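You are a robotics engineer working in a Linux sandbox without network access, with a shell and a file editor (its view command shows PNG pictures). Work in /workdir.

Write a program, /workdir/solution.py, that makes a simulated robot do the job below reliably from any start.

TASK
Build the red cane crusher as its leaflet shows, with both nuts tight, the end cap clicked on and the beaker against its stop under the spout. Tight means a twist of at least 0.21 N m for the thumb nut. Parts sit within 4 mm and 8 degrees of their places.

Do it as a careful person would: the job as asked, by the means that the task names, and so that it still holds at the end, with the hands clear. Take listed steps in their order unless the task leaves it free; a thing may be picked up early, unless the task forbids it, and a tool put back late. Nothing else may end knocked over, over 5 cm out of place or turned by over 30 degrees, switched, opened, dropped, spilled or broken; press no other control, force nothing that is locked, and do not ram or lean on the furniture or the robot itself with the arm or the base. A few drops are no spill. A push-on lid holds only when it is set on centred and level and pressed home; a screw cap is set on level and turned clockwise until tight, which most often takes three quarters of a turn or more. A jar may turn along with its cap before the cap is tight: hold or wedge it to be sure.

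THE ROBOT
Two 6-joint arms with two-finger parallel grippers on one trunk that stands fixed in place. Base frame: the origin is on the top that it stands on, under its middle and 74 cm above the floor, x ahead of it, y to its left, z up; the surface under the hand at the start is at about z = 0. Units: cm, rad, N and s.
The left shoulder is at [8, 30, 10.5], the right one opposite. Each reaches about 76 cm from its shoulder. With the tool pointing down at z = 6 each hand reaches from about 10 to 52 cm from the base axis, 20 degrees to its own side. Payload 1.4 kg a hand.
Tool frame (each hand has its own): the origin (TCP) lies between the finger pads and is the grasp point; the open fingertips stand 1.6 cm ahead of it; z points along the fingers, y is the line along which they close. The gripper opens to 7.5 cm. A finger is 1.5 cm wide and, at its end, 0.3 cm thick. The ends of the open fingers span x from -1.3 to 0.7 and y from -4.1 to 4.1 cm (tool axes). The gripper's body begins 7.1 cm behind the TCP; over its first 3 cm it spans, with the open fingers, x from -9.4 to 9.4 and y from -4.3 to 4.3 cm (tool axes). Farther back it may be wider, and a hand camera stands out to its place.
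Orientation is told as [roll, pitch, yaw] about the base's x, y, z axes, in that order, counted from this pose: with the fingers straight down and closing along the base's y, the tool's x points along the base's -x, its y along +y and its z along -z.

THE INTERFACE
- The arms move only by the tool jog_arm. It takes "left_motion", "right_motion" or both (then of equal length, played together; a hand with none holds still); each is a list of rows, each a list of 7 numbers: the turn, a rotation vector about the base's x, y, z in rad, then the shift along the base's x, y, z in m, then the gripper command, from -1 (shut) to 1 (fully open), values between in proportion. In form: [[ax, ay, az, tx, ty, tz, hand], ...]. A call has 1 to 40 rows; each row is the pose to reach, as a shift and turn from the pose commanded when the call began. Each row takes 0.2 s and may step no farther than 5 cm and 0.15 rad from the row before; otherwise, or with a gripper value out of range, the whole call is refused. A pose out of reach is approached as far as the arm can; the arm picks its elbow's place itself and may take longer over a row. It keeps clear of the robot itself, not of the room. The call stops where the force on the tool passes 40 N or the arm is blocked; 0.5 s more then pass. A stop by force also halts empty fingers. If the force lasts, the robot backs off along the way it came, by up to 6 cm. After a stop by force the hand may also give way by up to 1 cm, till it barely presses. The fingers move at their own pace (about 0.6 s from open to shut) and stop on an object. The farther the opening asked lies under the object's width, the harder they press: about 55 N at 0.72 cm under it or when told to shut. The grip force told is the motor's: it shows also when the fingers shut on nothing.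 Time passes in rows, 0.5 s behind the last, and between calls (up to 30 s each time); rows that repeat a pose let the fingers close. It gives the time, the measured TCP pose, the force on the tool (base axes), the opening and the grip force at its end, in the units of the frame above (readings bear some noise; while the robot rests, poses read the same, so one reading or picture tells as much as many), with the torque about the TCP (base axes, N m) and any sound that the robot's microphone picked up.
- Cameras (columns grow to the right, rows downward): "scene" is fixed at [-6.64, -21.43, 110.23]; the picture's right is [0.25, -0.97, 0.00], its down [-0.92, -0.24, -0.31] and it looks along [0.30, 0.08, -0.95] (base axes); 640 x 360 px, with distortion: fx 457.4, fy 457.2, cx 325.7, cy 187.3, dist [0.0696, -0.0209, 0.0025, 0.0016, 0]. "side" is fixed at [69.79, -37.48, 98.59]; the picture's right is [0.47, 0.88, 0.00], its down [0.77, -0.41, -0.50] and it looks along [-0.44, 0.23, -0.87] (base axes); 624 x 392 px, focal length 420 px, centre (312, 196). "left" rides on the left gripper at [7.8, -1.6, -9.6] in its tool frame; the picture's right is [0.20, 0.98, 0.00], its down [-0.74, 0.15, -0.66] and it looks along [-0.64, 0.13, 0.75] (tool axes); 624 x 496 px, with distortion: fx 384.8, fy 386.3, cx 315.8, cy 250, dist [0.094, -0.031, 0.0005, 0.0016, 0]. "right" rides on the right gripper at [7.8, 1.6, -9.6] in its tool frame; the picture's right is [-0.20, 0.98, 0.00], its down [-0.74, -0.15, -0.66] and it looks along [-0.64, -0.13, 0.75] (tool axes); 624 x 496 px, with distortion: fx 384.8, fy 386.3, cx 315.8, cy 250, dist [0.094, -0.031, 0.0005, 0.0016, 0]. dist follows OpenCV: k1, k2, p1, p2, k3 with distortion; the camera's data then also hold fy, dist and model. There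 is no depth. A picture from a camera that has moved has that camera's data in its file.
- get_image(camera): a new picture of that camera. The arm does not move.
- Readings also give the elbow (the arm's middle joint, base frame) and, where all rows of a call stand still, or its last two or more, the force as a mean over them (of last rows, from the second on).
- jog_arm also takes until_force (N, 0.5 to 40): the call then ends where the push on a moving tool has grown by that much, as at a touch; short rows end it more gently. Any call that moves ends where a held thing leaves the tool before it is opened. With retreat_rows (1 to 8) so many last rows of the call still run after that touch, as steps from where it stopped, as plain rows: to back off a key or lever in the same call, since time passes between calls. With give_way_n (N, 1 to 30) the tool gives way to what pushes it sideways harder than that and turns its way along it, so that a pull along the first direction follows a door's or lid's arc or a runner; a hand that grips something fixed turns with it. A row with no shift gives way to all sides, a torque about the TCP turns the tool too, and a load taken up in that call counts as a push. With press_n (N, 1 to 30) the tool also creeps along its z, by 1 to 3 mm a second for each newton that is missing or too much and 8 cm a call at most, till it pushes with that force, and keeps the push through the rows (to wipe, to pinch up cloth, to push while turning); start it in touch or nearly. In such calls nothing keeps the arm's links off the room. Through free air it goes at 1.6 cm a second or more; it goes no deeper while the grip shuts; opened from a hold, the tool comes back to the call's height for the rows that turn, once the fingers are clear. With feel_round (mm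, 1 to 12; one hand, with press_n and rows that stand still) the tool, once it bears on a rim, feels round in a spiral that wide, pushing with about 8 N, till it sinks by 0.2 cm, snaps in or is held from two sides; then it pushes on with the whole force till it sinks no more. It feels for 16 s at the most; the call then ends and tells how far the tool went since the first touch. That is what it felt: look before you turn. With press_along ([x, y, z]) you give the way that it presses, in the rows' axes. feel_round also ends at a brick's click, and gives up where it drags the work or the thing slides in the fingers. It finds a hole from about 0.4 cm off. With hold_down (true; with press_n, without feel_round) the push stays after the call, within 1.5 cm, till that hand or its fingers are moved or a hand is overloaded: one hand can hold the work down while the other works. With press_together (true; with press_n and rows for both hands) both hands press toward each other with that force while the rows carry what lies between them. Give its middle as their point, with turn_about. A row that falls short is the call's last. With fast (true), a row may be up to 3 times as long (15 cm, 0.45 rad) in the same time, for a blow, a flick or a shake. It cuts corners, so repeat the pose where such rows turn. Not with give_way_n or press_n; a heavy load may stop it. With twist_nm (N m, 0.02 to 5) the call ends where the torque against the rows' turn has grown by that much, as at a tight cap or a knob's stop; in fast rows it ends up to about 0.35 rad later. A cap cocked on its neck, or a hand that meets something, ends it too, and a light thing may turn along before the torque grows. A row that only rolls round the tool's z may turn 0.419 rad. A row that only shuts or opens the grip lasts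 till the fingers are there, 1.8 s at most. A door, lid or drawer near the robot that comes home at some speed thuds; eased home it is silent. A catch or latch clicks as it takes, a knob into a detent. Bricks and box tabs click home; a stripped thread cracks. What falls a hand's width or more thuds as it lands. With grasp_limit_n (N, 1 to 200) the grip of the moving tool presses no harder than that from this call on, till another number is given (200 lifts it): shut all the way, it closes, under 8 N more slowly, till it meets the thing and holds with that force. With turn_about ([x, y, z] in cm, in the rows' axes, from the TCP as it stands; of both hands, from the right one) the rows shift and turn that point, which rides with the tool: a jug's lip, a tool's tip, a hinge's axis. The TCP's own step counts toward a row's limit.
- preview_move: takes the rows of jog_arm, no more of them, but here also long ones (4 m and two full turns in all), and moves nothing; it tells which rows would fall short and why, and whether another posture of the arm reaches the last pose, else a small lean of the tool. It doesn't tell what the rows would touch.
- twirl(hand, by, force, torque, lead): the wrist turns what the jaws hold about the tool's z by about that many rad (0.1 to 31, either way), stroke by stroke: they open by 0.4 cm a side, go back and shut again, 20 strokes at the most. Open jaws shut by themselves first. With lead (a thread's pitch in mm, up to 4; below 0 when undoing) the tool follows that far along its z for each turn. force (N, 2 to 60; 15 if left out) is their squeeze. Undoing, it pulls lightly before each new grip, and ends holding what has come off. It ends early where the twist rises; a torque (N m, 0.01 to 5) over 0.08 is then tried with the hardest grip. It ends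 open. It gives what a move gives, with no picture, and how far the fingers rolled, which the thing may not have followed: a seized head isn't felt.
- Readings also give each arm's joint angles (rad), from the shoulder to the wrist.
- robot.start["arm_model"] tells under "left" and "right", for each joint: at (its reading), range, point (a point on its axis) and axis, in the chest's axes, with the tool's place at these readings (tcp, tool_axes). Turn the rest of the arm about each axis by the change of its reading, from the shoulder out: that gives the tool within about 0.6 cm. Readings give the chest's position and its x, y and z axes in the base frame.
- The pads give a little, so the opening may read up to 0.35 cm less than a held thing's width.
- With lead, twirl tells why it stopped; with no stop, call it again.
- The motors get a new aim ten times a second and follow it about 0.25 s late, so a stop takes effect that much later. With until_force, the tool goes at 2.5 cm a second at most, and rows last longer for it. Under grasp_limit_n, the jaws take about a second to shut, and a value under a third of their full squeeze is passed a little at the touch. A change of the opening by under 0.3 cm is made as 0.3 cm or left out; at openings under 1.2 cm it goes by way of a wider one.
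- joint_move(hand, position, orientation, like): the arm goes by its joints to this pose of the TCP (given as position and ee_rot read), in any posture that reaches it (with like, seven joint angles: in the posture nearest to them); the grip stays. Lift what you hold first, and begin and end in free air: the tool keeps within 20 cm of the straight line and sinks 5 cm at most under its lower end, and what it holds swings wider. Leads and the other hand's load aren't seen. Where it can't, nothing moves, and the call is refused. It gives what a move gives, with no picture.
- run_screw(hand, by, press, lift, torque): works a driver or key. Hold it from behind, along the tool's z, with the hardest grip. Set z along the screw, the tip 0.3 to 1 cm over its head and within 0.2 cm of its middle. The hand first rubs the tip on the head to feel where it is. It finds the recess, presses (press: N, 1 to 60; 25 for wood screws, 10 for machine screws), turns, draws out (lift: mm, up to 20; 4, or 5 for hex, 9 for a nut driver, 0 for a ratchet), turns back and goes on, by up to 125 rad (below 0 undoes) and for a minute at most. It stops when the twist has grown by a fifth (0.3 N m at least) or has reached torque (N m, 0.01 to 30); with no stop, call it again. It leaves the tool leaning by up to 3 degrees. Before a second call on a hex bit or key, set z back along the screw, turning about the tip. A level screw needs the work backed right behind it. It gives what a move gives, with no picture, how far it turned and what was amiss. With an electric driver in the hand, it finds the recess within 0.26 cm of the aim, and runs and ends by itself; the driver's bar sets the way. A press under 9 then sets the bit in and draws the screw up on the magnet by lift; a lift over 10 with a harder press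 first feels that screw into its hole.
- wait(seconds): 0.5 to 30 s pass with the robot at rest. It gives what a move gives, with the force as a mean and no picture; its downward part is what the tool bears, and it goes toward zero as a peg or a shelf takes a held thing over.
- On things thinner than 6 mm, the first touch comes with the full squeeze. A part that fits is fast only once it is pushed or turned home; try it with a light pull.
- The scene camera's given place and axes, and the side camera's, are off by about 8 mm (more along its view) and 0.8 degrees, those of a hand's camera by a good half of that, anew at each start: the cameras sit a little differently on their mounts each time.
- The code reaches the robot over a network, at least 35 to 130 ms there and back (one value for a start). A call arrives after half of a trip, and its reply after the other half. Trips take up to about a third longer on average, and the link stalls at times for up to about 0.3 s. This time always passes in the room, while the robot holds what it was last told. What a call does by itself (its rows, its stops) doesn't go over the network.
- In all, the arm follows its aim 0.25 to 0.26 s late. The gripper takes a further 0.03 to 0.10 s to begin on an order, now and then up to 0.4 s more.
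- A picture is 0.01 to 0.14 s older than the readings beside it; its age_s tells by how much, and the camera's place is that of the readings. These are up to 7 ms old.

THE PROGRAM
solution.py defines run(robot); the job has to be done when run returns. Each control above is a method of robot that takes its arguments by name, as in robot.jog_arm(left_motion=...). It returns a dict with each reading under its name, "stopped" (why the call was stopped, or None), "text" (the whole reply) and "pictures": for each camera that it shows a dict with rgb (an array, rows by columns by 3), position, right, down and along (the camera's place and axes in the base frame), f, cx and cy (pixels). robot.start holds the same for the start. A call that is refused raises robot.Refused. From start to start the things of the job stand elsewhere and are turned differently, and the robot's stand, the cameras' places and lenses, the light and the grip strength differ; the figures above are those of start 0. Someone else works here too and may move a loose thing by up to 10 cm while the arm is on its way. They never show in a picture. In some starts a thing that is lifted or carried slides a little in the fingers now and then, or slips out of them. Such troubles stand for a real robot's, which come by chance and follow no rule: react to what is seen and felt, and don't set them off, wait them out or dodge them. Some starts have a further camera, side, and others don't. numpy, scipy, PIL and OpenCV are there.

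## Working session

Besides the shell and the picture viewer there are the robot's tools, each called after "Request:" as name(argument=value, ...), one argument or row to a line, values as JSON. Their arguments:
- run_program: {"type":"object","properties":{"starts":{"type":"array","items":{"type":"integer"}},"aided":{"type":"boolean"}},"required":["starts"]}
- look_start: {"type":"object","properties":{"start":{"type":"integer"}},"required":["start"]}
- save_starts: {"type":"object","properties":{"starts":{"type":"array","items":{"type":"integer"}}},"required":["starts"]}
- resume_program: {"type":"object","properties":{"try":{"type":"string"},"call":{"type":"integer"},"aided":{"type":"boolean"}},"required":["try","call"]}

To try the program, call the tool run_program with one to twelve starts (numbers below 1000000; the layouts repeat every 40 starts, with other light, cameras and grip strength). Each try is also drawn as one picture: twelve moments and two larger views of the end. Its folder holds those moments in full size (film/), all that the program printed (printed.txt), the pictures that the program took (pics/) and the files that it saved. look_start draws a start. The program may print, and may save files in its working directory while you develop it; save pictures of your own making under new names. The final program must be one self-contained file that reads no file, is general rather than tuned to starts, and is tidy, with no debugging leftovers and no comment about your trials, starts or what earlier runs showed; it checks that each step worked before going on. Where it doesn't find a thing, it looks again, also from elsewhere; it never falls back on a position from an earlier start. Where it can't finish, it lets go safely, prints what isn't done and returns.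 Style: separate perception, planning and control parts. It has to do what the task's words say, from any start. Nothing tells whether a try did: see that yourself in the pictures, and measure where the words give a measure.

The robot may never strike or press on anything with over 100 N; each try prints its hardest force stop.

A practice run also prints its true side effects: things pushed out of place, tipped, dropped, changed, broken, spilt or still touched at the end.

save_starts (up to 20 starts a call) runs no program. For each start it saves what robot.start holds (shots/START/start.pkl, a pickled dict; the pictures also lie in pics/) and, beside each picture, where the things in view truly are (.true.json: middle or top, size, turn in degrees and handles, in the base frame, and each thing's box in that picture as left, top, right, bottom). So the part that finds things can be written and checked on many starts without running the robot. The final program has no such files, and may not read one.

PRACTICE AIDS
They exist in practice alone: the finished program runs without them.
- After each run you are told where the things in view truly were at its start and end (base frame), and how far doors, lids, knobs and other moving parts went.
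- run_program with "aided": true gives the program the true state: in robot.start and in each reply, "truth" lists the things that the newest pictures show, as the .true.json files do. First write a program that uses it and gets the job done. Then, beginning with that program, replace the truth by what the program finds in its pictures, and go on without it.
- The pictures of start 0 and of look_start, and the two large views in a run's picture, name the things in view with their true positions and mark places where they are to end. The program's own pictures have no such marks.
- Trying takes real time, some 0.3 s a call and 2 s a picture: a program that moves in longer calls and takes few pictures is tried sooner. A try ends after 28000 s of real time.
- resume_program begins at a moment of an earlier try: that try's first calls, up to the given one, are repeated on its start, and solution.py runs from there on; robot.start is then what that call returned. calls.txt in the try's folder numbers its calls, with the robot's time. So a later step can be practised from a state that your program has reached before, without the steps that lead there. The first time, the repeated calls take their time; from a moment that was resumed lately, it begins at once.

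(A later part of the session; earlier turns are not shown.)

```bash
cd /workdir; python3 - <<E
import pickle,numpy as np,glob
np.set_printoptions(precision=2,suppress=True,linewidth=200)
for t in ('s00','s10','s12'):
    st=pickle.load(open(glob.glob('/workdir/runs/036_start46/ck_*_'+t+'.pkl')[0],'rb'))
    print(t,[(n,a[:3,3].round(1)) for n,a,c,k in st['full'] if n=='beaker'])
m=pickle.load(open('/workdir/runs/036_start46/meta.pkl','rb'))
last=None
for x in m:
    for t in x['truth'] or []:
        if 'beaker' in t['name']:
            p=np.array(t.get('middle',t.get('top')))
            if last is None or np.linalg.norm(p-last)>.2: print(x['n'],t['name'],p)
            last=p
E
cat src/j_scout.py
```

```text
s00 [('beaker', array([30. , 40.4,  1.2]))]
s10 [('beaker', array([30. , 40.4,  1.2]))]
s12 [('beaker', array([30. , 40.4,  1.2]))]
5 juice beaker None
def cells(xs, ys, z=2.0):
    """Points over a part of the table, but for the robot's feet."""
    points = Chart(xs, ys, 3.0).points(z).reshape(-1, 3)
    return points[np.min([norm(points[:, :2] - foot) for foot in ((0, 0), (6, 30), (6, -30))], 0) > 6]


class Scout(Hands):
    """Looks round with the hands' cameras till it knows where everything is."""

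    def look(self, hand, *wishes, tries=300):
        """Takes pictures for wishes, each told as points, number of views, distances and earlier pictures."""
        if hand in self.held:
            return []
        space, lens, screens, pictures = self.space(hand), self.drive.lenses[hand], self.scene.screens(), []
        views = [q for points, count, distances, earlier in wishes
                 for q in plan_views(space, lens, points, count, distances, self.rng, screens, earlier, tries)]
        for q in in_short_order(self.drive.joints(hand), views):
            with contextlib.suppress(Trouble):
                self.go(hand, q, FULL_OPENING)
                pictures.append(self.drive.picture(hand))
        return pictures

    def survey(self):
        """Calibrates the arms and finds the base, the fixtures and the parts."""
        for hand in HANDS:
            across = heading(np.pi / 2 - SIDE[hand] * self.drive.joints(hand)[0])
            self.drive.reach(hand, nudged(self.drive.tool(hand), np.r_[-0.45 * across, -2, 0, 13]), 10.0)
        pictures, scene = [], self.scene
        for turn in range(3):
            try:
                self.sweep(pictures, ("right", "left") if turn % 2 == 0 else ("left", "right"))
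                calibration = self.calibrate(pictures)
                break
            except SETBACKS:
                if turn == 2:
                    raise
        find_fixtures(scene, pictures, calibration.points[calibration.sure])
        self.unseen, spots = [], find_plain_parts(scene, pictures, *self.table())
        level = [part for part in scene.parts if part.kind is not GEAR and abs(part.frame.at[2, 2]) > 0.9999]
        calibration.anchor([scene.base] + level, (3, 3, 2.5, 2, 1.6))
        self.examine(spots, pictures)
        if scene.missing():
            self.search(*self.table(), pictures)

    def sweep(self, pictures, order):
        """Adds pictures from high up, by each hand in turn, of the base, the leaflet and that hand's side."""
        self.park(order[1])
        pictures += self.look(order[0], (cells((18, 42), (-25, 36), 8.0), 4, (36, 55), ()))
        x, y = find_tray(pictures)[:2, 3]
        leaflet = np.array([(50 + z / 2, y + along, z) for along in range(-4, 30, 5) for z in (3, 10, 17, 24)])
        for hand in order:
            count, side = (14, (y - 2, y + 61)) if hand == "left" else (11, (y - 56, y + 12))
            self.park(OTHER[hand])
            pictures += self.look(hand, (cells((x - 7, x + 7), (y - 8, y + 8), 8.0), 4, (24, 48), ()),
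                                  (leaflet, 4, (26, 55), ()), (cells((5, 57), side), count, (26, 48), pictures),
                                  tries=500)

    def calibrate(self, pictures):
        calibration = Calibration(self.arms, pictures)
        for picture in pictures:
            postures = {picture.hand: self.arms[picture.hand].true_joints(picture.read), OTHER[picture.hand]: PARK}
            picture.place_robot([self.arms[h].balls(q, hand_balls(h, FULL_OPENING)) for h, q in postures.items()])
        base = Part(BASE, Frame(find_base(pictures), None))
        calibration.anchor([base], (20, 10, 5, 3, 3, 3, 3, 3, 3, 2.5, 2.5, 2))
        self.scene.base, self.scene.wood = base, wood_hues(pictures)
        for picture in pictures:
            picture.frame.cov = None
        return calibration

    def beware(self, spots=None):
        """Keeps the hands over whatever may stand unseen, anywhere or at the given spots."""
        tall = ({*ROLLS} & {*self.scene.missing()} if spots is None
                else any(sign == "thick" and kinds_at(self.scene, sign, spot) for sign, spot in spots))
        self.floor = 15.0 if tall else 8.0

    def close_views(self, spot, pictures, count):
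        """Adds to the pictures till so many show a spot from near by; returns those that do."""
        screens, near = self.scene.screens(), self.floor + 8
        points = spot + np.r_[2.5 * heading(np.arange(5) * 2 * np.pi / 5), [Z]]

        def good():
            return [picture for picture in pictures if norm(picture.eye() - spot) < near + 12
                    and picture.shows(points, 15).mean() > 0.8
                    and unhidden(points, picture.eye(), screens).mean() > 0.6]

        for hand, enough in zip(sorted(HANDS, key=lambda h: -SIDE[h] * spot[1]), (count, 2)):
            if len(good()) < enough:
                if norm(self.drive.balls(OTHER[hand])[0] - spot).min() < 25:
                    self.park(OTHER[hand])
                pictures += self.look(hand, (points, count - len(good()), (near, near + 10), good()), tries=150)
        return good()

    def inspect(self, spot, kinds, pictures, count=3):
        """Finds out from close views which of the kinds lies at a spot."""
        views = self.close_views(spot, pictures, count)
        views += [each for each in best_views(pictures, spot, 2.0, 3, self.scene.screens()) if each not in views]
        match = identify(self.scene, views, spot, kinds, True)
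        if match.fit < 0.85:
            match = max(match, identify(self.scene, views, spot, kinds, False))
        log("inspect", spot, len(pictures), len(views), match.part and match.part.kind.name, match.evidence, match.fit)
        return match

    def examine(self, spots, pictures, most=20):
        """Inspects spots at which missing parts may lie; the doubtful ones last and twice."""
        scene, tried, doubtful = self.scene, [], []
        for sign, spot in spots:
            self.beware(spots)
            kinds = [kind for kind in kinds_at(scene, sign, spot)
                     if all(norm(spot - at) > 1.6 or kind not in those for at, those in tried)]
            if kinds and len(tried) < most:
                tried.append((spot, kinds))
                match = self.inspect(spot, kinds, pictures)
                if match.fit > 0.55:
                    little, much = (130, 175) if match.part.kind.shape.size > 4 else (60, 145)
                    if not (accept(scene, match, 0.86, little) or accept(scene, match, 0.7, much)):
                        doubtful.append(match)
        for match in sorted(doubtful, reverse=True):
            if has_room(scene, match.part) and not by_a_foot(match.part.middle()):
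                kinds = [kind for kind in scene.missing() if match.part.kind.signs[0] in kind.signs]
                match = self.inspect(match.part.middle(), kinds, pictures, 5)
                if not accept(scene, match, 0.68, 60):
                    accept(scene, match, 0.55, 200)
        self.floor = 0.0

    def search(self, xs, ys, pictures, on_crusher=False):
        """Looks over a zone afresh for the missing parts."""
        self.beware()
        points = cells(xs, ys)
        for hand in HANDS:
            mine = points[SIDE[hand] * (points[:, 1] - self.scene.base.frame.at[1, 3] / 2) > -4]
            if len(mine) > len(points) / 4:
                self.park(OTHER[hand])
                pictures += self.look(hand, (mine, min(4 + len(mine) // 40, 12), (25, 42), pictures))
        self.examine(find_plain_parts(self.scene, pictures, xs, ys, on_crusher), pictures)

    def retrieve(self, needed):
        """Seeks a lost part where it was last known and round there; a kind that is needed, all over the table."""
        scene, pictures = self.scene, []
        if self.last_seen:
            (kind, (x, y, _)), self.last_seen = self.last_seen, None
            self.examine([(kind.signs[0], np.r_[x, y, scene.ground(np.r_[x, y, 0]) + 1.2])], pictures)
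            if kind in scene.missing():
                self.search((max(x - 15, 0), x + 15), (y - 15, y + 15), pictures, True)
            if kind in scene.missing():
                self.search(*self.table(), pictures, True)
        elif not scene.loose(needed):
            self.search(*self.table(), pictures, True)

    def view(self, thing, distances, count=2):
        """Fresh pictures of a thing, by the nearer hand if it is free."""
        middle, pictures = thing.middle(), []
        points = middle + 1.15 * (carry(thing.frame.world(), thing.kind.corners[::3]) - middle)
        for hand in sorted(HANDS, key=lambda each: -SIDE[each] * middle[1]):
            if len(pictures) < count and hand not in self.held:
                self.park(OTHER[hand])
                pictures += self.look(hand, (points, count, distances, ()), tries=150)
        return pictures

    def check_base(self):
        """Looks whether the base stands where it did, and finds it if it does not."""
        base, before = self.scene.base, self.scene.base.frame.at
        pictures = self.view(base, (30, 45))
        if pictures and find_crusher(self.scene, pictures)[base][0] < 0.42:
            base.frame.at = before
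            find_base_again(self.scene, self.view(base, (38, 52), 5))

    def table(self):
        """The spans of x and y in which parts may lie."""
        return (3, 60), self.scene.base.frame.at[1, 3] + np.array([-58, 62])Traceback (most recent call last):
  File "<stdin>", line 12, in <module>
TypeError: unsupported operand type(s) for -: 'NoneType' and 'NoneType'
```

```bash
cd /workdir; python3 - <<E
import pickle,numpy as np,glob
np.set_printoptions(precision=2,suppress=True,linewidth=200)
m=pickle.load(open('/workdir/runs/036_start46/meta.pkl','rb'))
last=None
print([t for t in m[0]['truth'] if 'beaker' in t['name']])
for x in m:
    for t in x['truth'] or []:
        if 'beaker' in t['name']:
            p=np.array([v for k,v in t.items() if k.startswith(('mid','top','pos','at'))][0])
            if last is None or np.linalg.norm(p-last)>.2: print(x['n'],t['name'],p)
            last=p
E
grep -n -i "beaker" runs/036_start46/log.txt | cut -c1-150
```

```text
[{'name': 'juice beaker', 'centre': [30.2, 40.2, 3.6], 'size': [5.0, 5.0, 4.8], 'yaw': 98.0, 'tilt': 0, 'foot_top_z': [1.2, 6.0]}]
16:ok beaker [30.   40.35  3.57] 420 1.05 0
829:plan beaker 0.4 0.4
830:LEG 19 beaker left [29.98 40.43  3.58] -37.5 (0, 0, 3.4) False None 0.84
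831:sighted beaker [-0.96  1.03  0.01] 0.05
832:TROUBLE the beaker is not where it was
835:inspect [29.98 40.43  2.37] 3 3 beaker -53.0 0.2
836:ok beaker [26.04 45.82  3.57] 423 0.97 0
837:plan beaker 0.4 0.5
838:LEG 19 beaker left [26.04 45.82  3.57] -37.5 (0, 0, 3.4) False None 0.87
839:sighted beaker [-0.07 -0.06  0.01] 0.72
840:sighted beaker [0.   0.09 0.03] 0.79
842:closed beaker -0.18 21.8
856:VERIFY beaker 0.57 129.88 [-0.03  0.14 -0.07] [ 0.54 -0.15] 22.49Traceback (most recent call last):
  File "<stdin>", line 9, in <module>
IndexError: list index out of range
```

```bash
cd /workdir; python3 - <<E
import pickle,numpy as np,glob
np.set_printoptions(precision=2,suppress=True,linewidth=200)
for s in (46,47,48,49,50,51,53,54):
    m=pickle.load(open(f'/workdir/runs/036_start{s}/meta.pkl','rb'))
    last=None
    for x in m:
        for t in x['truth'] or []:
            if 'beaker' in t['name']:
                p=np.array(t['centre'])
                if last is None or np.linalg.norm(p-last)>.3: print(s,x['n'],t['name'],p); last=p
E
grep -n "not where it was" -B3 -A4 runs/036_start{47,49,50,53}/log.txt | cut -c1-150
```

```text
46 5 juice beaker [30.2 40.2  3.6]
46 129 juice beaker [31.2 48.6  3.6]
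46 424 juice beaker [29.9 48.1  3.9]
46 429 juice beaker [29.2 48.1  3.6]
46 435 juice beaker [28.8 48.   3.9]
46 442 juice beaker [28.7 48.3  3.6]
46 552 juice beaker [27.7 47.7  4.3]
46 562 juice beaker [26.1 50.   3.6]
46 579 juice beaker [25.4 49.6  4.2]
46 584 juice beaker [25.6 49.4  3.6]
46 590 juice beaker [24.6 49.6  4.3]
46 596 juice beaker [26.2 45.5  3.6]
46 1226 juice beaker [26.3 45.6  6.1]
46 1230 juice beaker [30.8 29.8  4.2]
46 1237 juice beaker [29.7 27.1  4.2]
47 5 juice beaker [34.4  0.1  3.6]
47 1008 juice beaker [34.3 -0.1  5.9]
47 1013 juice beaker [27.9 -7.3  4.2]
47 1020 juice beaker [ 27.7 -10.    4.2]
48 5 juice beaker [28.6 10.5  3.6]
49 5 juice beaker [26.1 45.2  3.6]
49 1034 juice beaker [26.2 45.2  6.2]
49 1038 juice beaker [32.8 29.9  4.3]
49 1045 juice beaker [31.5 27.6  4.2]
50 5 juice beaker [30.2 31.3  3.6]
50 1009 juice beaker [29.9 31.1  6. ]
50 1014 juice beaker [23.8 18.5  4.2]
50 1021 juice beaker [23.1 16.   4.2]
51 5 juice beaker [31.7 14.8  3.6]
51 905 juice beaker [31.5 14.8  5.9]
51 912 juice beaker [14.  -5.5  4.6]
51 915 juice beaker [14.7 -5.7  4.6]
51 919 juice beaker [13.7 -5.9  4.5]
51 923 juice beaker [13.  -6.2  4.4]
51 931 juice beaker [12.7 -6.4  4.5]
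51 947 juice beaker [18.8 22.4  3.6]
51 964 juice beaker [18.8 22.2  6.1]
51 969 juice beaker [14.5 -5.7  4.6]
51 976 juice beaker [13.4 -6.2  4.4]
51 980 juice beaker [13.  -6.3  4.4]
51 988 juice beaker [12.8 -6.7  4.4]
51 992 juice beaker [12.3 -7.1  4.8]
51 1002 juice beaker [17.3 52.1 34.6]
51 1020 juice beaker [26.3 15.5  3.6]
51 1026 juice beaker [26.3 15.   6. ]
51 1031 juice beaker [13.9 -5.8  4.2]
51 1034 juice beaker [16.  -6.2  4.3]
51 1040 juice beaker [16.3 -6.2  4.2]
53 5 juice beaker [25.3 36.5  3.6]
53 1042 juice beaker [25.5 36.6  6.1]
53 1046 juice beaker [36.3 17.8  4.2]
53 1053 juice beaker [34.  16.1  4.2]
54 5 juice beaker [27.7 22.7  3.6]
54 1101 juice beaker [27.8 22.5  6.2]
54 1105 juice beaker [41.2  3.1  4.3]
54 1112 juice beaker [38.5  3.1  4.2]
runs/036_start47/log.txt-477-plan gear 0.7 1.4
runs/036_start47/log.txt-478-LEG 15 gear right [ 27.53 -49.03   2.2 ] 30.0 (0, 0, 1.6) False None 2.11
runs/036_start47/log.txt-479-sighted gear [ 1.08 -1.02  0.07] 0.07
runs/036_start47/log.txt:480:TROUBLE the gear is not where it was
runs/036_start47/log.txt-481-measure r 0.67/1345 r 0.59/1294 bias [ 0.65 -0.37 -0.17 -0.11 -0.05 -0.13] [ 0.08  0.01 -0.07  0.09 -0.03 -0.  ]
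runs/036_start47/log.txt-482-  v056
runs/036_start47/log.txt-483-inspect [ 27.53 -49.03   2.4 ] 3 3 gear -128.48 0.1
runs/036_start47/log.txt-484-ok gear [ 23.02 -54.72   2.2 ] 319 0.8 0
--
runs/036_start49/log.txt-405-LEG 12 thumb nut left [16.55  0.63  0.74] 22.5 (0, 0, 1.0) False None 1.79
runs/036_start49/log.txt-406-miss left [-0.8   0.07  0.2  -0.07 -0.41  0.32] [0.2, 1.1, 1.8]
runs/036_start49/log.txt-407-sighted thumb nut [-0.73 -0.19  0.03] 0.3
runs/036_start49/log.txt:408:TROUBLE the thumb nut is not where it was
runs/036_start49/log.txt-409-measure l 0.67/511 l 0.72/948 bias [ 0.17 -0.2   0.06 -0.01 -0.06 -0.05] [ 0.08 -0.21  0.04  0.01  0.01 -0.03]
runs/036_start49/log.txt-410-  v035
runs/036_start49/log.txt-411-miss left [-0.07 -0.12 -0.13 -0.13 -0.63  0.18] [0.3, -2.9, 0.6]
runs/036_start49/log.txt-412-inspect [16.55  0.63  1.2 ] 3 3 thumb nut 197.02 1.15
--
runs/036_start50/log.txt-50-plan bush 0.4 1.0
runs/036_start50/log.txt-51-LEG 1 bush left [33.96 45.52  2.03] 7.5 (0, 0, 1.4) False None 1.43
runs/036_start50/log.txt-52-sighted bush [ 0.53 -0.67 -0.01] 0.05
runs/036_start50/log.txt:53:TROUBLE the bush is not where it was
runs/036_start50/log.txt-54-measure l 0.61/761 l 0.65/1021 bias [-0.02  0.1  -0.16  0.08 -0.01 -0.03] [ 0.11 -0.28 -0.17 -0.15 -0.02  0.12]
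runs/036_start50/log.txt-55-  v003
runs/036_start50/log.txt-56-inspect [33.96 45.52  2.38] 3 3 bush -55.09 0.13
runs/036_start50/log.txt-57-ok bush [26.92 38.87  2.03] 242 1.09 0
--
runs/036_start53/log.txt-293-plan bush 0.9 1.6
runs/036_start53/log.txt-294-LEG 10 bush left [38.15 55.12  2.02] 30.0 (0, 0, 1.4) False None 2.54
runs/036_start53/log.txt-295-sighted bush [ 0.92 -1.09 -0.02] 0.09
runs/036_start53/log.txt:296:TROUBLE the bush is not where it was
runs/036_start53/log.txt-297-measure l 0.70/1071 l 0.66/1230 bias [-0.01  0.14  0.15 -0.05 -0.   -0.07] [-0.03 -0.03  0.02 -0.04  0.07 -0.07]
runs/036_start53/log.txt-298-  v027
runs/036_start53/log.txt-299-inspect [38.15 55.12  2.38] 3 3 bush -64.67 0.16
runs/036_start53/log.txt-300-ok bush [29.62 52.24  2.03] 281 1.13 0
```

```bash
cd /workdir; cat src/g_track.py; cat src/d_sight.py; cat dev/lib.py
```

```text
# ======================================================================================================================
# Perception: following the work
# ======================================================================================================================

def find_nearby(part, picture, screens, span, lying):
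    """How well a picture shows a part, lying or in the air, within a span of its place, and its frame there."""
    shape, at, picture.frame.cov = part.kind.shape, part.frame.world(), None
    flat = lying and abs(at[2, 2]) > 0.997
    cov = doubt(np.array([1, 1, 5] if flat else [4, 4, 5]) * DEG, (0.4, 0.4, 0.15 if lying else 0.4))
    plane = np.eye(3) if lying else picture.frame.at[:3, :3]

    def settled(start, within):
        steps = np.arange(-within, within + 0.01, 0.06)
        start = seek(shape, start, [picture], lattice(steps, steps, [0]) @ plane.T, screens)[1]
        return refine(shape, start, [picture], screens, cov, (3, 3, 3, 2.5, 2, 1.6))[1:]

    best = settled(at, span)
    if best[0] < 0.6 and part.kind is GEAR:
        best = max([best] + [settled(at @ spin(turn * DEG), span) for turn in (-10, 10)], key=lambda found: found[0])
    if best[0] < (0.45 if lying else 0.7) and shape.size > 4:
        for shift in lattice(*[(-0.55, 0, 0.55)] * 3) * span * [1, 1, 0.4 if lying else 1]:
            fit, frame = settled(shifted(at, shift), 0.18)
            best = (fit, frame) if fit > best[0] + 0.05 else best
    return best


def find_in_hand(part, pictures, mount, screens=()):
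    """Fits a held part's pose to pictures, the first of which is its own hand's; it may have slid and swung between the
    pads. Tells how well it then agrees with them."""
    shape, before, pads = part.kind.shape, part.frame.at, inverse(mount)
    part.frame.parent, camera = pictures[0].frame, pictures[0].frame.at
    kept = [picture.frame.cov for picture in pictures]
    for picture in pictures:
        picture.frame.cov = None

    def settled(start, reaches):
        part.frame.at = start
        for some in (reaches, (2.5, 2, 1.6)):
            outlines = [Outline(picture, shape, part.frame, screens) for picture in pictures]
            settle(outlines, {part.frame: start}, some, keep=False)
        return agreement(outlines)[0], part.frame.at

    fit, at = settled(before, (2.5,))
    if fit < 0.75:
        fit, at = max((fit + 0.05, at), settled(before, (6, 3, 3)), key=lambda found: found[0])
    if fit < 0.6:
        steps = np.arange(-1.0, 1.01, 0.1)
        shifts = lattice(steps, [0], steps) @ (camera @ pads)[:3, :3].T
        swings = turn_about(carry(pads, 0.7 * Z), rot_about(pads[:3, 1], np.arange(-45, 46, 3) * DEG))
        found = [seek(shape, camera @ swing @ before, pictures, shifts, screens) for swing in swings]
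        for _, start in sorted(found, key=lambda each: -each[0])[:4]:
            other_fit, other = settled(inverse(camera) @ start, (3, 3))
            if other_fit > max(fit + 0.1, 0.5):
                fit, at = other_fit, other
    part.frame.at = at
    for picture, cov in zip(pictures, kept):
        picture.frame.cov = cov
    log("hold", round(fit, 2), step_between(mount @ before, mount @ at) * [57, 57, 57, 1, 1, 1], len(pictures))
    return fit


def find_crusher(scene, pictures, held=None):
    """Settles the cameras, the crusher with its parts and a held part on pictures. Tells for each part how well it
    agrees with them, and how much of its edges they show; for the base, it tells that of the whole crusher."""
    scene.base.frame.cov = doubt(np.array([0.02, 0.02, 0.3]) * DEG, (0.1, 0.1, 0.01))
    crusher, loose = [scene.base] + [part for part in scene.parts if part.seat], [held] if held else []
    priors = {each.frame: each.frame.at for each in pictures + crusher + loose}
    for picture in pictures:
        picture.frame.cov = doubt(0.5 * DEG, 0.2)

    def outlines_of(thing):
        screens = scene.screens([thing]) + [s for part in loose if part is not thing for s in part.screens()]
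        return [Outline(picture, thing.kind.shape, thing.frame, screens) for picture in pictures]

    whole = [base.take_in(parts) for base, *parts in zip(*map(outlines_of, crusher))]
    settle(whole + sum(map(outlines_of, loose), []), priors, (14, 5), keep=False)
    outlines = {thing: outlines_of(thing) for thing in crusher + loose}
    settle(sum(outlines.values(), []), priors, (5, 3, 3, 2.5, 2, 1.6), keep=False)
    found = {thing: agreement(each) for thing, each in outlines.items()}
    found[scene.base] = agreement(sum((outlines[thing] for thing in crusher), []))
    log("measure", *[f"{p.hand[0]} %.2f/%d" % agreement([outlines[t][k] for t in crusher]) for k, p in enumerate(pictures)], *[f"held {o.picture.hand[0]} %.2f/%d" % agreement([o]) for t in loose for o in outlines[t]], "bias", *[step_between(priors[p.frame], p.frame.at) * [57, 57, 57, 1, 1, 1] for p in pictures])
    snap(sum(outlines.values(), []), (crusher + loose)[-1])
    return found


def find_turn(scene, part, pictures):
    """Finds how far a seated part is turned about its axis."""
    screens = scene.screens([part])

    def evidence(turn):
        frame = Frame(part.seat.at(turn), None, scene.base.frame)
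        found = [Outline(picture, part.kind.shape, frame, screens).scores(3) for picture in pictures]
        return sum(scores.max() - 0.25 * weight for scores, weight in found)

    turns = yaw_of(part.frame.at) + np.arange(0, 360 / part.kind.fold, 1.5) * DEG
    part.frame.at = part.seat.at(max(turns, key=evidence))


def find_in_seat(scene, part, pictures):
    """The pose, in the base's frame, in which pictures show a part in or before its seat; None if they do not."""
    shape, base, screens = part.kind.shape, scene.base.frame, scene.screens([part])
    turned = [other for other, (fit, weight) in find_crusher(scene, pictures).items()
              if fit < {CRANK: 0.7, GEAR: 0.6}.get(other.kind, -np.inf) and weight > 30]
    for other in turned:
        find_turn(scene, other, pictures)
    if turned:
        find_crusher(scene, pictures)
    for picture in pictures:
        picture.frame.cov = doubt(0.05 * DEG, 0.02)
    shifts = np.outer(np.arange(-0.3, 1.8, 0.05), base.at[:3, :3] @ part.seat.out)

    def settled(start):
        start = seek(shape, start, pictures, shifts, screens)[1]
        return refine(shape, start, pictures, screens, doubt(3 * DEG, 0.2), (3, 3, 2.5, 2))

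    found = [settled(part.frame.world())]
    if found[0][1] < 0.6 and part.kind is PLATE:
        found += [settled(base.at @ pose(part.seat.place, rot_about(Y, tilt * DEG))) for tilt in np.linspace(-9, 9, 13)]
    weight, fit, frame = max(found, key=lambda each: each[1])
    at = inverse(base.at) @ frame.at
    log("VERIFY", part.kind.name, fit, weight, at[:3, 3] - part.seat.place, at[:2, 2] / DEG, yaw_of(at) / DEG)
    return at if fit > 0.42 and weight > 20 else None


def sits_well(seat, at):
    """Whether a part in a pose, told in the base's frame, sits in a seat."""
    along, across = seat.offset(at)
    return along < 0.33 and across < 0.33 and at[2, 2] > np.cos(6.5 * DEG)


def find_base_again(scene, pictures):
    """Finds the base, if it was moved, in pictures from high up."""
    starts, level = [scene.base.frame.at], doubt([1e-4, 1e-4, 0.1], [2, 2, 0.01])
    with contextlib.suppress(Trouble):
        starts.append(find_base(pictures))
    found = [refine(BASE.shape, start, pictures, (), level, (20, 20, 10, 5, 3, 3, 3, 2.5, 2))
             for start in starts]
    _, fit, frame = max(found, key=lambda each: each[1])
    log("BASE", [each[1] for each in found], step_between(scene.base.frame.at, frame.at) * [57, 57, 57, 1, 1, 1])
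    if fit > 0.35:
        scene.base.frame.at = frame.at


# ======================================================================================================================
# Perception: matching shapes with pictures
# ======================================================================================================================

BORDER = 50


def doubt(turn, shift):
    """A covariance of a pose from the spreads of its turn and of its shift."""
    return np.diag(np.r_[np.ones(3) * turn, np.ones(3) * shift] ** 2)


@dataclass(eq=False)
class Frame:
    """An uncertain pose, told in its parent's frame."""
    at: np.ndarray
    cov: np.ndarray
    parent: object = None

    def world(self):
        return self.parent.world() @ self.at if self.parent else self.at

    def chain(self):
        return [self] + (self.parent.chain() if self.parent else [])


def sample(image, pixels):
    flat = pixels.reshape(len(pixels), -1, 2).astype(np.float32)
    values = cv2.remap(image, flat, None, cv2.INTER_LINEAR, borderMode=cv2.BORDER_REPLICATE)
    return values.reshape(pixels.shape[:-1] + image.shape[2:])


class Picture:
    """A picture with its lens, its camera's frame and the balls of the robot that may hide things in it."""

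    def __init__(self, shot, hand, read, frame, robot_balls):
        self.rgb, self.hand, self.read, self.frame = shot["rgb"], hand, read, frame
        self.place_robot(robot_balls)
        self.focal = np.array([shot["f"], shot.get("fy", shot["f"])])
        self.centre = np.array([shot["cx"], shot["cy"]])
        self.dist = np.array(shot.get("dist", np.zeros(5)), float)
        self.size = np.array(self.rgb.shape[1::-1])

    def place_robot(self, balls):
        """Keeps the balls of the robot's pieces, each as middles and radii, in the camera's frame."""
        middles, radii = (np.concatenate(column) for column in zip(*balls))
        self.robot_balls = carry(inverse(self.frame.world()), middles), radii

    def eye(self):
        return self.frame.world()[:3, 3]

    def project(self, points):
        """Pixels and depths of points."""
        local = carry(inverse(self.frame.world()), np.reshape(points, (-1, 3))).reshape(np.shape(points))
        x, y = np.moveaxis(np.clip(local[..., :2] / np.maximum(local[..., 2:], 0.5), -1.4, 1.4), -1, 0)
        k1, k2, p1, p2, k3 = self.dist
        r2 = x * x + y * y
        gain = 1 + r2 * (k1 + r2 * (k2 + r2 * k3))
        bent = np.stack([x * gain + 2 * p1 * x * y + p2 * (r2 + 2 * x * x),
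                         y * gain + 2 * p2 * x * y + p1 * (r2 + 2 * y * y)], -1)
        return bent * self.focal + self.centre, local[..., 2]

    def slopes(self, pixels):
        """x / z and y / z in the camera's frame for pixels."""
        lens = np.array([[self.focal[0], 0, self.centre[0]], [0, self.focal[1], self.centre[1]], [0, 0, 1]])
        return cv2.undistortPoints(np.array(pixels, float).reshape(-1, 1, 2), lens, self.dist)[:, 0]

    def faces(self, point, size=0.0):
        """Whether a ball may lie in the picture."""
        pixel, depth = self.project(point)
        return 3 < depth < 75 and np.all(np.abs(pixel - self.size / 2) < self.size / 2 + size * self.focal / depth)

    def shows(self, points, border=4, pad=0.18):
        """Which points lie in the picture and not behind the robot."""
        pixels, depth = self.project(points)
        seen = (depth > 3) & np.all((pixels > border) & (pixels < self.size - 1 - border), -1)
        if seen.any():
            balls, radii = self.robot_balls[0], self.robot_balls[1] + pad
            rays = carry(inverse(self.frame.world()), points[seen])
            near = in_the_way(balls, radii, rays) & (norm(balls) > radii + 2.3)
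            along = unit(rays) @ balls[near].T
            seen[seen] = ~np.any((dot(balls[near], balls[near]) - along ** 2 < radii[near] ** 2) & (along > 0)
                                 & (along < norm(rays, True)), 1)
        return seen

    def clear_of_robot(self, pad=5):
        """A mask of the pixels that do not show the robot."""
        mask = np.full(self.rgb.shape[:2], 255, np.uint8)
        middles, radii = self.robot_balls
        (pixels, depths), ranges = self.project(carry(self.frame.world(), middles)), norm(middles)
        for k in np.flatnonzero((depths > 0.55 * ranges) & (ranges > radii + 2.5)):
            size = self.focal[0] * radii[k] * ranges[k] / depths[k] ** 2
            cv2.circle(mask, pixels[k].astype(int), int(size + pad), 0, -1)
        return mask

    @functools.lru_cache(10)
    def tones(self):
        """Log brightness and two log colour ratios, smoothed."""
        mix = np.array([[0.3, 0.5, 0.2], [1.3, -1.3, 0.0], [0.45, 0.45, -0.9]], np.float32)
        return cv2.GaussianBlur(cv2.transform(cv2.log(self.rgb + np.float32(22)), mix), (0, 0), 0.8)

    @functools.lru_cache(10)
    def ridges(self):
        """Each pixel's edge as a vector at twice its angle, of a length that levels off at one; with a border."""
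        gx, gy = (cv2.Scharr(self.tones(), cv2.CV_32F, d, 1 - d, scale=1 / 32) for d in (1, 0))
        xx, yy, xy = (cv2.GaussianBlur(cv2.transform(a * b, np.ones((1, 3))), (0, 0), 0.7)
                      for a, b in ((gx, gx), (gy, gy), (gx, gy)))
        floor = max(0.022 ** 2, 3 * float(np.percentile((xx + yy)[::4, ::4], 30)))
        scale = floor + 0.6 * (xx + yy) + 0.6 * cv2.GaussianBlur(xx + yy, (0, 0), 2.5)
        return cv2.copyMakeBorder(cv2.merge([(xx - yy) / scale, 2 * xy / scale]), *[BORDER] * 4, cv2.BORDER_CONSTANT)

    def hues(self):
        """Warmth, reddishness and log brightness."""
        mix = np.array([[1, 0, -1], [1, -2, 1], [0.3, 0.5, 0.2]], np.float32)
        return cv2.transform(cv2.log(cv2.GaussianBlur(self.rgb, (0, 0), 1.0) + np.float32(12)), mix)


def in_the_way(middles, radii, rays):
    """Which balls may meet any of the rays; all are told from the eye."""
    sight = rays.mean(0)
    share = np.clip(middles @ sight / (sight @ sight), 0, 1)
    return norm(middles - share[:, None] * sight) < radii + norm(rays - sight).max()


def unhidden(points, eye, solids):
    """Which points no solid hides from the eye."""
    seen, rays = np.ones(len(points), bool), points - eye
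    if len(points) and len(solids):
        middles, halves = np.array([s.at[:3, 3] for s in solids]), np.array([s.half for s in solids])
        for solid in itertools.compress(solids, in_the_way(middles - eye, norm(halves), rays)):
            enter, leave = solid.span(eye, rays)
            seen &= ~((enter < leave - 1e-6) & (enter < 1) & (leave > 0))
    return seen


class Outline:
    """The edges of a shape that a picture should show."""

    def __init__(self, picture, shape, frame, screens=()):
        self.picture, self.frame = picture, frame
        at = frame.world()
        eye = carry(inverse(at), picture.eye())
        rows = shape.edges(eye)
        stride = max(1, int(2.5 * norm(eye - shape.middle) / picture.focal[0] / shape.pitch))
        rows = rows[::stride]
        rows = rows[unhidden(rows[:, :3] + 0.025 * rows[:, 6:9], eye, shape.fine)]
        whole = len(rows)
        points = carry(at, rows[:, :3] + 0.025 * rows[:, 6:9])
        seen = picture.shows(points)
        seen[seen] = unhidden(points[seen], picture.eye(), screens)
        self.rows, self.share = rows[seen], seen.sum() / max(whole, 1)
< truncated lines 295-344 >
... before) / np.maximum(2 * top - before - after, 1e-6)
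        return points, normals, weights * peak.any(1) * top ** 2 / (top ** 2 + 0.025 ** 2), np.clip(miss, -9, 9)

    def pulls(self, points, normals):
        """For each frame on which the samples depend, how its step moves them along their normals (pixels)."""
        camera = self.picture.frame.world()
        local = carry(inverse(camera), points)
        rate = np.c_[normals, -dot(normals, local[:, :2]) / local[:, 2]] * self.picture.focal[0] / local[:, 2:]
        rate = rate @ camera[:3, :3].T
        mine, cameras = self.frame.chain(), self.picture.frame.chain()
        for frame in mine + cameras:
            sign = (frame in mine) - (frame in cameras)
            if sign:
                axes = frame.parent.world()[:3, :3] if frame.parent else np.eye(3)
                yield frame, sign * np.c_[np.cross(points - frame.world()[:3, 3], rate) @ axes, rate @ axes]


def agreement(outlines):
    """How well outlines lie on edges, from about 0 to 1, and how much edge there is to tell by."""
    total, weight = np.sum([(0.0, 0.0)] + [(s[0, 0], w) for s, w in (o.scores() for o in outlines)], 0)
    return total / (weight + 2), weight


def edge_terms(outlines, frames, reach):
    """For all edge samples: how each step of the frames moves them, their weights and their misses."""
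    terms = []
    for outline in outlines:
        points, normals, weights, misses = outline.misses(reach)
        rates = np.zeros((len(points), len(frames), 6), np.float32)
        for frame, pull in outline.pulls(points, normals):
            if frame in frames:
                rates[:, frames.index(frame)] = pull
        terms.append((rates.reshape(len(points), -1), weights / (1 + weights.sum() / 150), misses))
    return (np.concatenate(column) for column in zip(*terms))


def settle(outlines, priors=None, reaches=(3, 2.5, 2, 1.6, 1.6), keep=True):
    """Moves the frames so that the outlines lie on edges. With `keep`, what was learnt goes into their covariances."""
    outlines = [o for o in outlines if len(o.rows) > 3]
    frames = list(dict.fromkeys(f for o in outlines for f in o.frame.chain() + o.picture.frame.chain()))
    frames = [f for f in frames if f.cov is not None]
    if not frames:
        return
    priors = {f: (priors or {}).get(f, f.at) for f in frames}
    stiffness = block_diag(*[np.linalg.inv(f.cov) for f in frames])
    for reach in reaches:
        rates, weights, misses = edge_terms(outlines, frames, reach)
        back = stiffness @ np.concatenate([step_between(f.at, priors[f]) for f in frames])
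        step = np.zeros(len(back))
        for width in (0.6, 0.4, 0.3):
            trusted = rates.T * (weights / (1 + ((misses - rates @ step) / (width * reach)) ** 2) ** 1.5)
            knowledge = stiffness + trusted @ rates
            step = np.linalg.solve(knowledge, back + trusted @ misses)
        for frame, move in zip(frames, step.reshape(-1, 6)):
            frame.at = nudged(frame.at, move)
    if keep:
        cov = np.linalg.inv(knowledge).reshape(len(frames), 6, len(frames), 6)
        for k, frame in enumerate(frames):
            frame.cov = cov[k, :, k]


def seek(shape, at, pictures, shifts, screens=(), bonus=None):
    """The shift of a pose at which a shape's edges best meet the pictures': (evidence, shifted pose). `bonus` gives
    further scores for the shifts in a picture."""
    middle, frame, total = carry(at, shape.middle), Frame(at, None), np.zeros(len(shifts))
    for picture in pictures:
        pixels = picture.project(np.r_[[middle], middle + shifts])[0]
        offsets = pixels[1:] - pixels[0]
        step = 1 if np.abs(offsets).max() < 14 else 2
        reach = int(min(np.abs(offsets).max() + 2, BORDER) / step)
        scores, weight = Outline(picture, shape, frame, screens).scores(reach, step)
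        scores = (cv2.dilate(scores, None) + scores) / 2 + (bonus(at, picture, reach, step) if bonus else 0)
        total += sample(scores, (offsets / step + reach)[None])[0] - 0.2 * weight
    return total.max(), shifted(at, shifts[total.argmax()])


def refine(shape, at, pictures, screens, cov, reaches=(3, 2.5, 2)):
    """A shape's frame settled on pictures, with the weight of its edges and their agreement. The cameras give way as
    far as they are in doubt, and are put back."""
    frame = Frame(at, cov)
    priors = {each: each.at for each in [frame] + [picture.frame for picture in pictures]}
    for part in (reaches[:2], reaches[2:]):
        outlines = [Outline(picture, shape, frame, screens) for picture in pictures]
        settle(outlines, priors, part, keep=False)
    fit, weight = agreement(outlines)
    for picture in pictures:
        picture.frame.at = priors[picture.frame]
    return weight, fit, frame


import sys,pickle,glob,time,os
os.environ['OMP_NUM_THREADS']='1'
sys.path.insert(0,'/workdir');sys.path.insert(0,'/workdir/tmp')
from mont import mont
from truth import truth
exec(compile(''.join(open(f).read() for f in sorted(glob.glob('/workdir/src/*.py'))),'/workdir/tmp/all.py','exec'))
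open('/workdir/tmp/all.py','w').write(''.join(open(f).read() for f in sorted(glob.glob('/workdir/src/*.py'))))
cv2.setNumThreads(1)
np.set_printoptions(precision=2,suppress=True,linewidth=170)
NOM={h:Arm(h) for h in HANDS}
def rpy(e): return Rotation.from_euler('xyz',e).as_matrix()@TOOL_DOWN
def old(run):
    out=[]
    for f in sorted(glob.glob(f'/workdir/runs/{run}/p*.pkl')):
        d=pickle.load(open(f,'rb'))
        if d['cam'] in HANDS and d['tag']!='grip':
            L=d['last'];d['q']={h:NOM[h].joints_for(pose(L[h+'_position'],rpy(L[h+'_ee_rot']))) for h in HANDS};d['shot']=d['r']['pictures'][d['cam']];out.append(d)
    return out
def oldpic(d,M,cov=doubt(.12*DEG,.05)):
    h=d['cam'];B=[M[k].balls(M[k].true_joints(d['q'][k]),hand_balls(k,d['last'][k+'_opening'])) for k in HANDS]
    return Picture(d['shot'],h,d['q'][h],Frame(M[h].camera(d['q'][h])[0],cov),B)
def models(): return {h:Arm(h) for h in HANDS}
def showm(M):
    for h in HANDS: v=M[h].values;print('  ',h,'off',v[:6]/DEG,'sag',v[6:12]/DEG,'mount',v[12:15]/DEG,v[15:18],'foot',v[18:21]/DEG,v[21:])
def loadK(s):
    D=old(f'005_start{s}')+(old(f'008_start{s}') if s!=22 else [])
    a,b,cams,sup,*_=pickle.load(open(f'/workdir/tmp/K{s}.pkl','rb'));M=models();M['left'].values=a;M['right'].values=b
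    P=[oldpic(d,M) for d in D]
    for p,c,n in zip(P,cams,sup):
        if n>60: p.frame.at=c;p.frame.cov=doubt(.05*DEG,.03)
        p.n=n
    return P,M
def tri(obs):
    A=0;b=0
    for p,px in obs:
        r=unit(p.frame.at[:3,:3]@np.r_[p.slopes([px])[0],1]);m=np.eye(3)-np.outer(r,r);A=A+m;b=b+m@p.eye()
    x=np.linalg.solve(A,b);return x,max(norm(p.project(x)[0]-px) for p,px in obs)
def draw(o,size=300,pad=1.15,mark=True,r=12):
    pts,px,n,w=o.lay();c=(px.min(0)+px.max(0))/2;half=max(12,(px.max(0)-px.min(0)).max()/2*pad);k=size/2/half
    M=np.array([[-k,0,size/2+k*c[0]],[0,-k,size/2+k*c[1]]]);im=cv2.warpAffine((255*(o.picture.rgb[:,:,::-1]/255.)**0.8).astype(np.uint8),M,(size,size),flags=cv2.INTER_CUBIC)
    if mark:
        for p in px@M[:,:2].T+M[:,2]: cv2.circle(im,tuple(np.round(p*16).astype(int)),r,(255,255,0),-1,cv2.LINE_AA,4)
    return im

def survey(run,M=None):
    """pictures of a dev run, as the program would have them"""
    M=M or models();P=[]
    meta=pickle.load(open(f'/workdir/runs/{run}/meta.pkl','rb'));files=sorted(glob.glob(f'/workdir/runs/{run}/keep/*.png'));files=[f for f in files if not os.path.basename(f).startswith('000')]
    assert len(files)==len(meta),(len(files),len(meta))
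    for m,f in zip(meta,files):
        L=m['last'];q={h:NOM[h].joints_for(pose(L[h+'_position'],rpy(L[h+'_ee_rot']))) for h in HANDS}
        d=dict(cam=m['cam'],last=L,q=q,shot=dict(m['lens'],rgb=cv2.imread(f)[:,:,::-1].copy()))
        P.append(oldpic(d,M));P[-1].d=d
    return P,M
def sheet(P,cols=6,scale=.42,out='/workdir/tmp/a.png'):
    ims=[]
    for k,p in enumerate(P):
        im=np.ascontiguousarray((p if isinstance(p,np.ndarray) else p.rgb)[::-1,::-1,::-1]);cv2.putText(im,str(k),(5,45),0,1.6,(0,255,255),3);ims.append(im)
    mont(ims,cols,out,scale)
def calib(run):
    """survey pictures with their (cached) unanchored calibration"""
    P,M=survey(run);f=f'/workdir/tmp/U{run}.pkl'
    if not os.path.exists(f):
        C=Calibration(M,P);pickle.dump((M['left'].values,M['right'].values,{k:v for k,v in vars(C).items() if k not in('arms','pictures')}),open(f,'wb'));return P,M,C
    M['left'].values,M['right'].values,v=pickle.load(open(f,'rb'));C=Calibration.__new__(Calibration);vars(C).update(v,arms=M,pictures=P);C._place_cameras();return P,M,C
def reball(P,M):
    for p in P: p.place_robot([M[k].balls(M[k].true_joints(p.d['q'][k]),hand_balls(k,p.d['last'][k+'_opening'])) for k in HANDS])
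def tbase(s):
    b=[t for t in truth(s%40) if t['name']=='crusher base'][0];return b['centre'][:2],b['yaw']
def anchored(s):
    run=f'012_start{s}';P,M=survey(run)
    M['left'].values,M['right'].values,v,b=pickle.load(open(f'/workdir/tmp/A{run}.pkl','rb'));C=Calibration.__new__(Calibration);vars(C).update(v,arms=M,pictures=P);C._place_cameras();reball(P,M);return P,M,C,b
def gauge(s,b):
    c,y=tbase(s);return b@inverse(pose((*c,0))@spin(y*DEG))
def crops(P,x,n=3,half=9,size=380):
    x=np.array(x,float);c=[p for p in P if p.shows(x+np.array([[0,0,0],[2,2,0],[-2,-2,0],[2,-2,0],[-2,2,0]]),15).all()];c.sort(key=lambda p:norm(p.eye()-x));out=[]
    for p in c[:n]:
        px,d=p.project(x);k=size/2/(half*p.focal[0]/d)
        out.append(cv2.warpAffine((255*(p.rgb[:,:,::-1]/255.)**0.8).astype(np.uint8),np.array([[-k,0,size/2+k*px[0]],[0,-k,size/2+k*px[1]]]),(size,size),flags=cv2.INTER_CUBIC))
    return out+[np.zeros((size,size,3),np.uint8)]*(n-len(out))
TN={'brass bush':BUSH,'short roll':SHORT_ROLL,'long roll':LONG_ROLL,'spacer sleeve':SLEEVE,'top plate':PLATE,'gear':GEAR,'juice beaker':BEAKER,'thumb nut':NUT,'crank':CRANK,'end cap':CAP}
def unpack_scene(d):
    K={k.name:k for k in COUNTS};S=Scene(Part(BASE,Frame(d['base'],None)),d['wood'] if isinstance(d['wood'],tuple) else tuple(tuple(d['wood'][h]) for h in HANDS))
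    S.boards=[(BOARDS[k],Frame(a,None)) for k,a in d['boards']];S.stands=[(STAND,Frame(a@pose((-2.5*(k>0)*('v2' not in d),0,0)),None)) for k,a in enumerate(d['stands'])];S.clutter=[Solid(*c) for c in d['clutter']]
    S.parts=[Part(K[n],Frame(grounded(S,K[n],a),doubt(3*DEG,.2))) for n,a in d['parts']];return S
def run_truth(run):
    T={}
    for m in pickle.load(open(f'/workdir/runs/{run}/meta.pkl','rb')):
        for t in m['truth'] or []: T.setdefault((t['name'],tuple(np.round(t['centre']))),t)
    return list(T.values())
def compare(s,S,T):
    G=gauge(s,S.base.frame.at);bad=[];seen=set()
    for t in T:
        k=TN.get(t['name'])
        if k:
            c=carry(G,t['centre']);c=[(norm(p.middle()-c),np.arccos(.999999*p.frame.at[2,2])/DEG,i) for i,p in enumerate(S.parts) if p.kind is k]
            e,tl,i=min(c) if c else (99,0,-1);seen.add(i)
            if e>.8 or abs(tl-t['tilt'])>8: bad.append(f"{t['name']}@{t['centre']}/{t['tilt']:.0f}: {e:.1f},{tl:.0f}")
    return bad,[f'{p.kind.name}@{p.middle().round()}' for i,p in enumerate(S.parts) if i not in seen]
def stage1(run,n=45):
    """far pictures (calibrated), later pictures, scene without parts"""
    f=f'/workdir/tmp/F{run}.pkl';d=pickle.load(open(f'/workdir/runs/{run}/scene.pkl','rb'))
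    P,M=survey(run)
    if not os.path.exists(f):
        C=Calibration(M,P[:n]);reball(P[:n],M);S=unpack_scene(d);B=Part(BASE,Frame(find_base(P[:n]),None));C.anchor([B],(20,10,5,3,3,3,3,3,3,2.5,2.5,2))
        G=B.frame.at@inverse(S.base.frame.at);L=[Part(p.kind,Frame(G@p.frame.at,None)) for p in S.parts if p.kind is not GEAR and abs(p.frame.at[2,2])>.9999]
        C.anchor([B]+L,(3,3,2.5,2,1.6));G=S.base.frame.at@inverse(B.frame.at)
        pickle.dump([G@p.frame.at for p in P[:n]],open(f,'wb'))
    for h in HANDS: M[h].values=d['values'][h]
    for p in P: p.frame.at=M[p.hand].camera(p.read)[0];p.frame.cov=doubt(.2*DEG,.08)
    reball(P,M)
    for p,c in zip(P,pickle.load(open(f,'rb'))): p.frame.at=c;p.frame.cov=None
    S=unpack_scene(d);S.found,S.parts=S.parts,[];return P[:n],P[n:],S,M
def runpic(run,n,values,load={}):
    """a run's picture by call number, placed by calibrated arms"""
    meta=pickle.load(open(f'/workdir/runs/{run}/meta.pkl','rb'));files=sorted(glob.glob(f'/workdir/runs/{run}/keep/*.png'),key=lambda f:int(os.path.basename(f).split('_')[0]))[-len(meta):]
    k=[m['n'] for m in meta].index(n);m=meta[k];L=m['last'];M=models()
    for h in HANDS: M[h].values=values[h]
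    rd={h:NOM[h].joints_for(pose(L[h+'_position'],rpy(L[h+'_ee_rot']))) for h in HANDS};q={h:M[h].true_joints(rd[h],load.get(h,0)) for h in HANDS};h=m['cam']
    p=Picture(dict(m['lens'],rgb=cv2.imread(files[k])[:,:,::-1].copy()),h,rd[h],Frame(M[h].tool(q[h])@M[h].mount(),doubt(.2*DEG,.08)),[M[k].balls(q[k],hand_balls(k,L[k+'_opening'])) for k in HANDS])
    p.cams={k:M[k].tool(q[k])@M[k].mount() for k in HANDS};return p
def runall(run,lo=0,hi=10**6,fixed=True):
    """scene after the survey and the pictures between two calls"""
    d=pickle.load(open(f'/workdir/runs/{run}/scene.pkl','rb'));S=unpack_scene(d)
    ns=[m['n'] for m in pickle.load(open(f'/workdir/runs/{run}/meta.pkl','rb')) if lo<=m['n']<=hi];P=[]
    for n in ns:
        p=runpic(run,n,d['values']);p.n=n;P.append(p)
    return S,P
def truth_in(run,S,name):
    s=int(run.split('start')[1])%40;G=gauge(s,S.base.frame.at)
    return [(carry(G,t['centre']),t['tilt'],t['yaw']) for t in pickle.load(open(f'/workdir/runs/{run}/meta.pkl','rb')) and run_truth(run) if name in t['name']]
def ck_scene(f):
    """scene and arm values of a checkpoint"""
    st=pickle.load(open(glob.glob('/workdir/runs/'+f+'*.pkl')[0],'rb'));K={k.name:k for k in COUNTS};S=unpack_scene(st)
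    S.parts=[Part(K[n],Frame(a,c,S.base.frame if k is not None else None),None if k is None else SEATS[k]) for n,a,c,k in st['full']];return S,st['values']
def pics45(run,n=45):
    meta=pickle.load(open(f'/workdir/runs/{run}/meta.pkl','rb'));files=sorted(glob.glob(f'/workdir/runs/{run}/keep/*.png'),key=lambda f:int(os.path.basename(f).split('_')[0]))[-len(meta):]
    M=models();P=[]
    for m,f in list(zip(meta,files))[:n]:
        L=m['last'];q={h:NOM[h].joints_for(pose(L[h+'_position'],rpy(L[h+'_ee_rot']))) for h in HANDS}
        d=dict(cam=m['cam'],last=L,q=q,shot=dict(m['lens'],rgb=cv2.imread(f)[:,:,::-1].copy()));P.append(oldpic(d,M,doubt(.2*DEG,.08)));P[-1].d=d;P[-1].n=m['n']
    return P,M
def loadG(run):
    """calibrated survey pictures and the scene without parts (tmp/q6.py)"""
    d=pickle.load(open(f'/workdir/tmp/H{run}.pkl','rb'));P,M=pics45(run)
    for h in HANDS: M[h].values=d['values'][h]
    for p in P: p.frame.at=M[p.hand].camera(p.read)[0]
    reball(P,M)
    for p,c in zip(P,d['cams']): p.frame.at=c;p.frame.cov=None
    return unpack_scene(d),P,M
```

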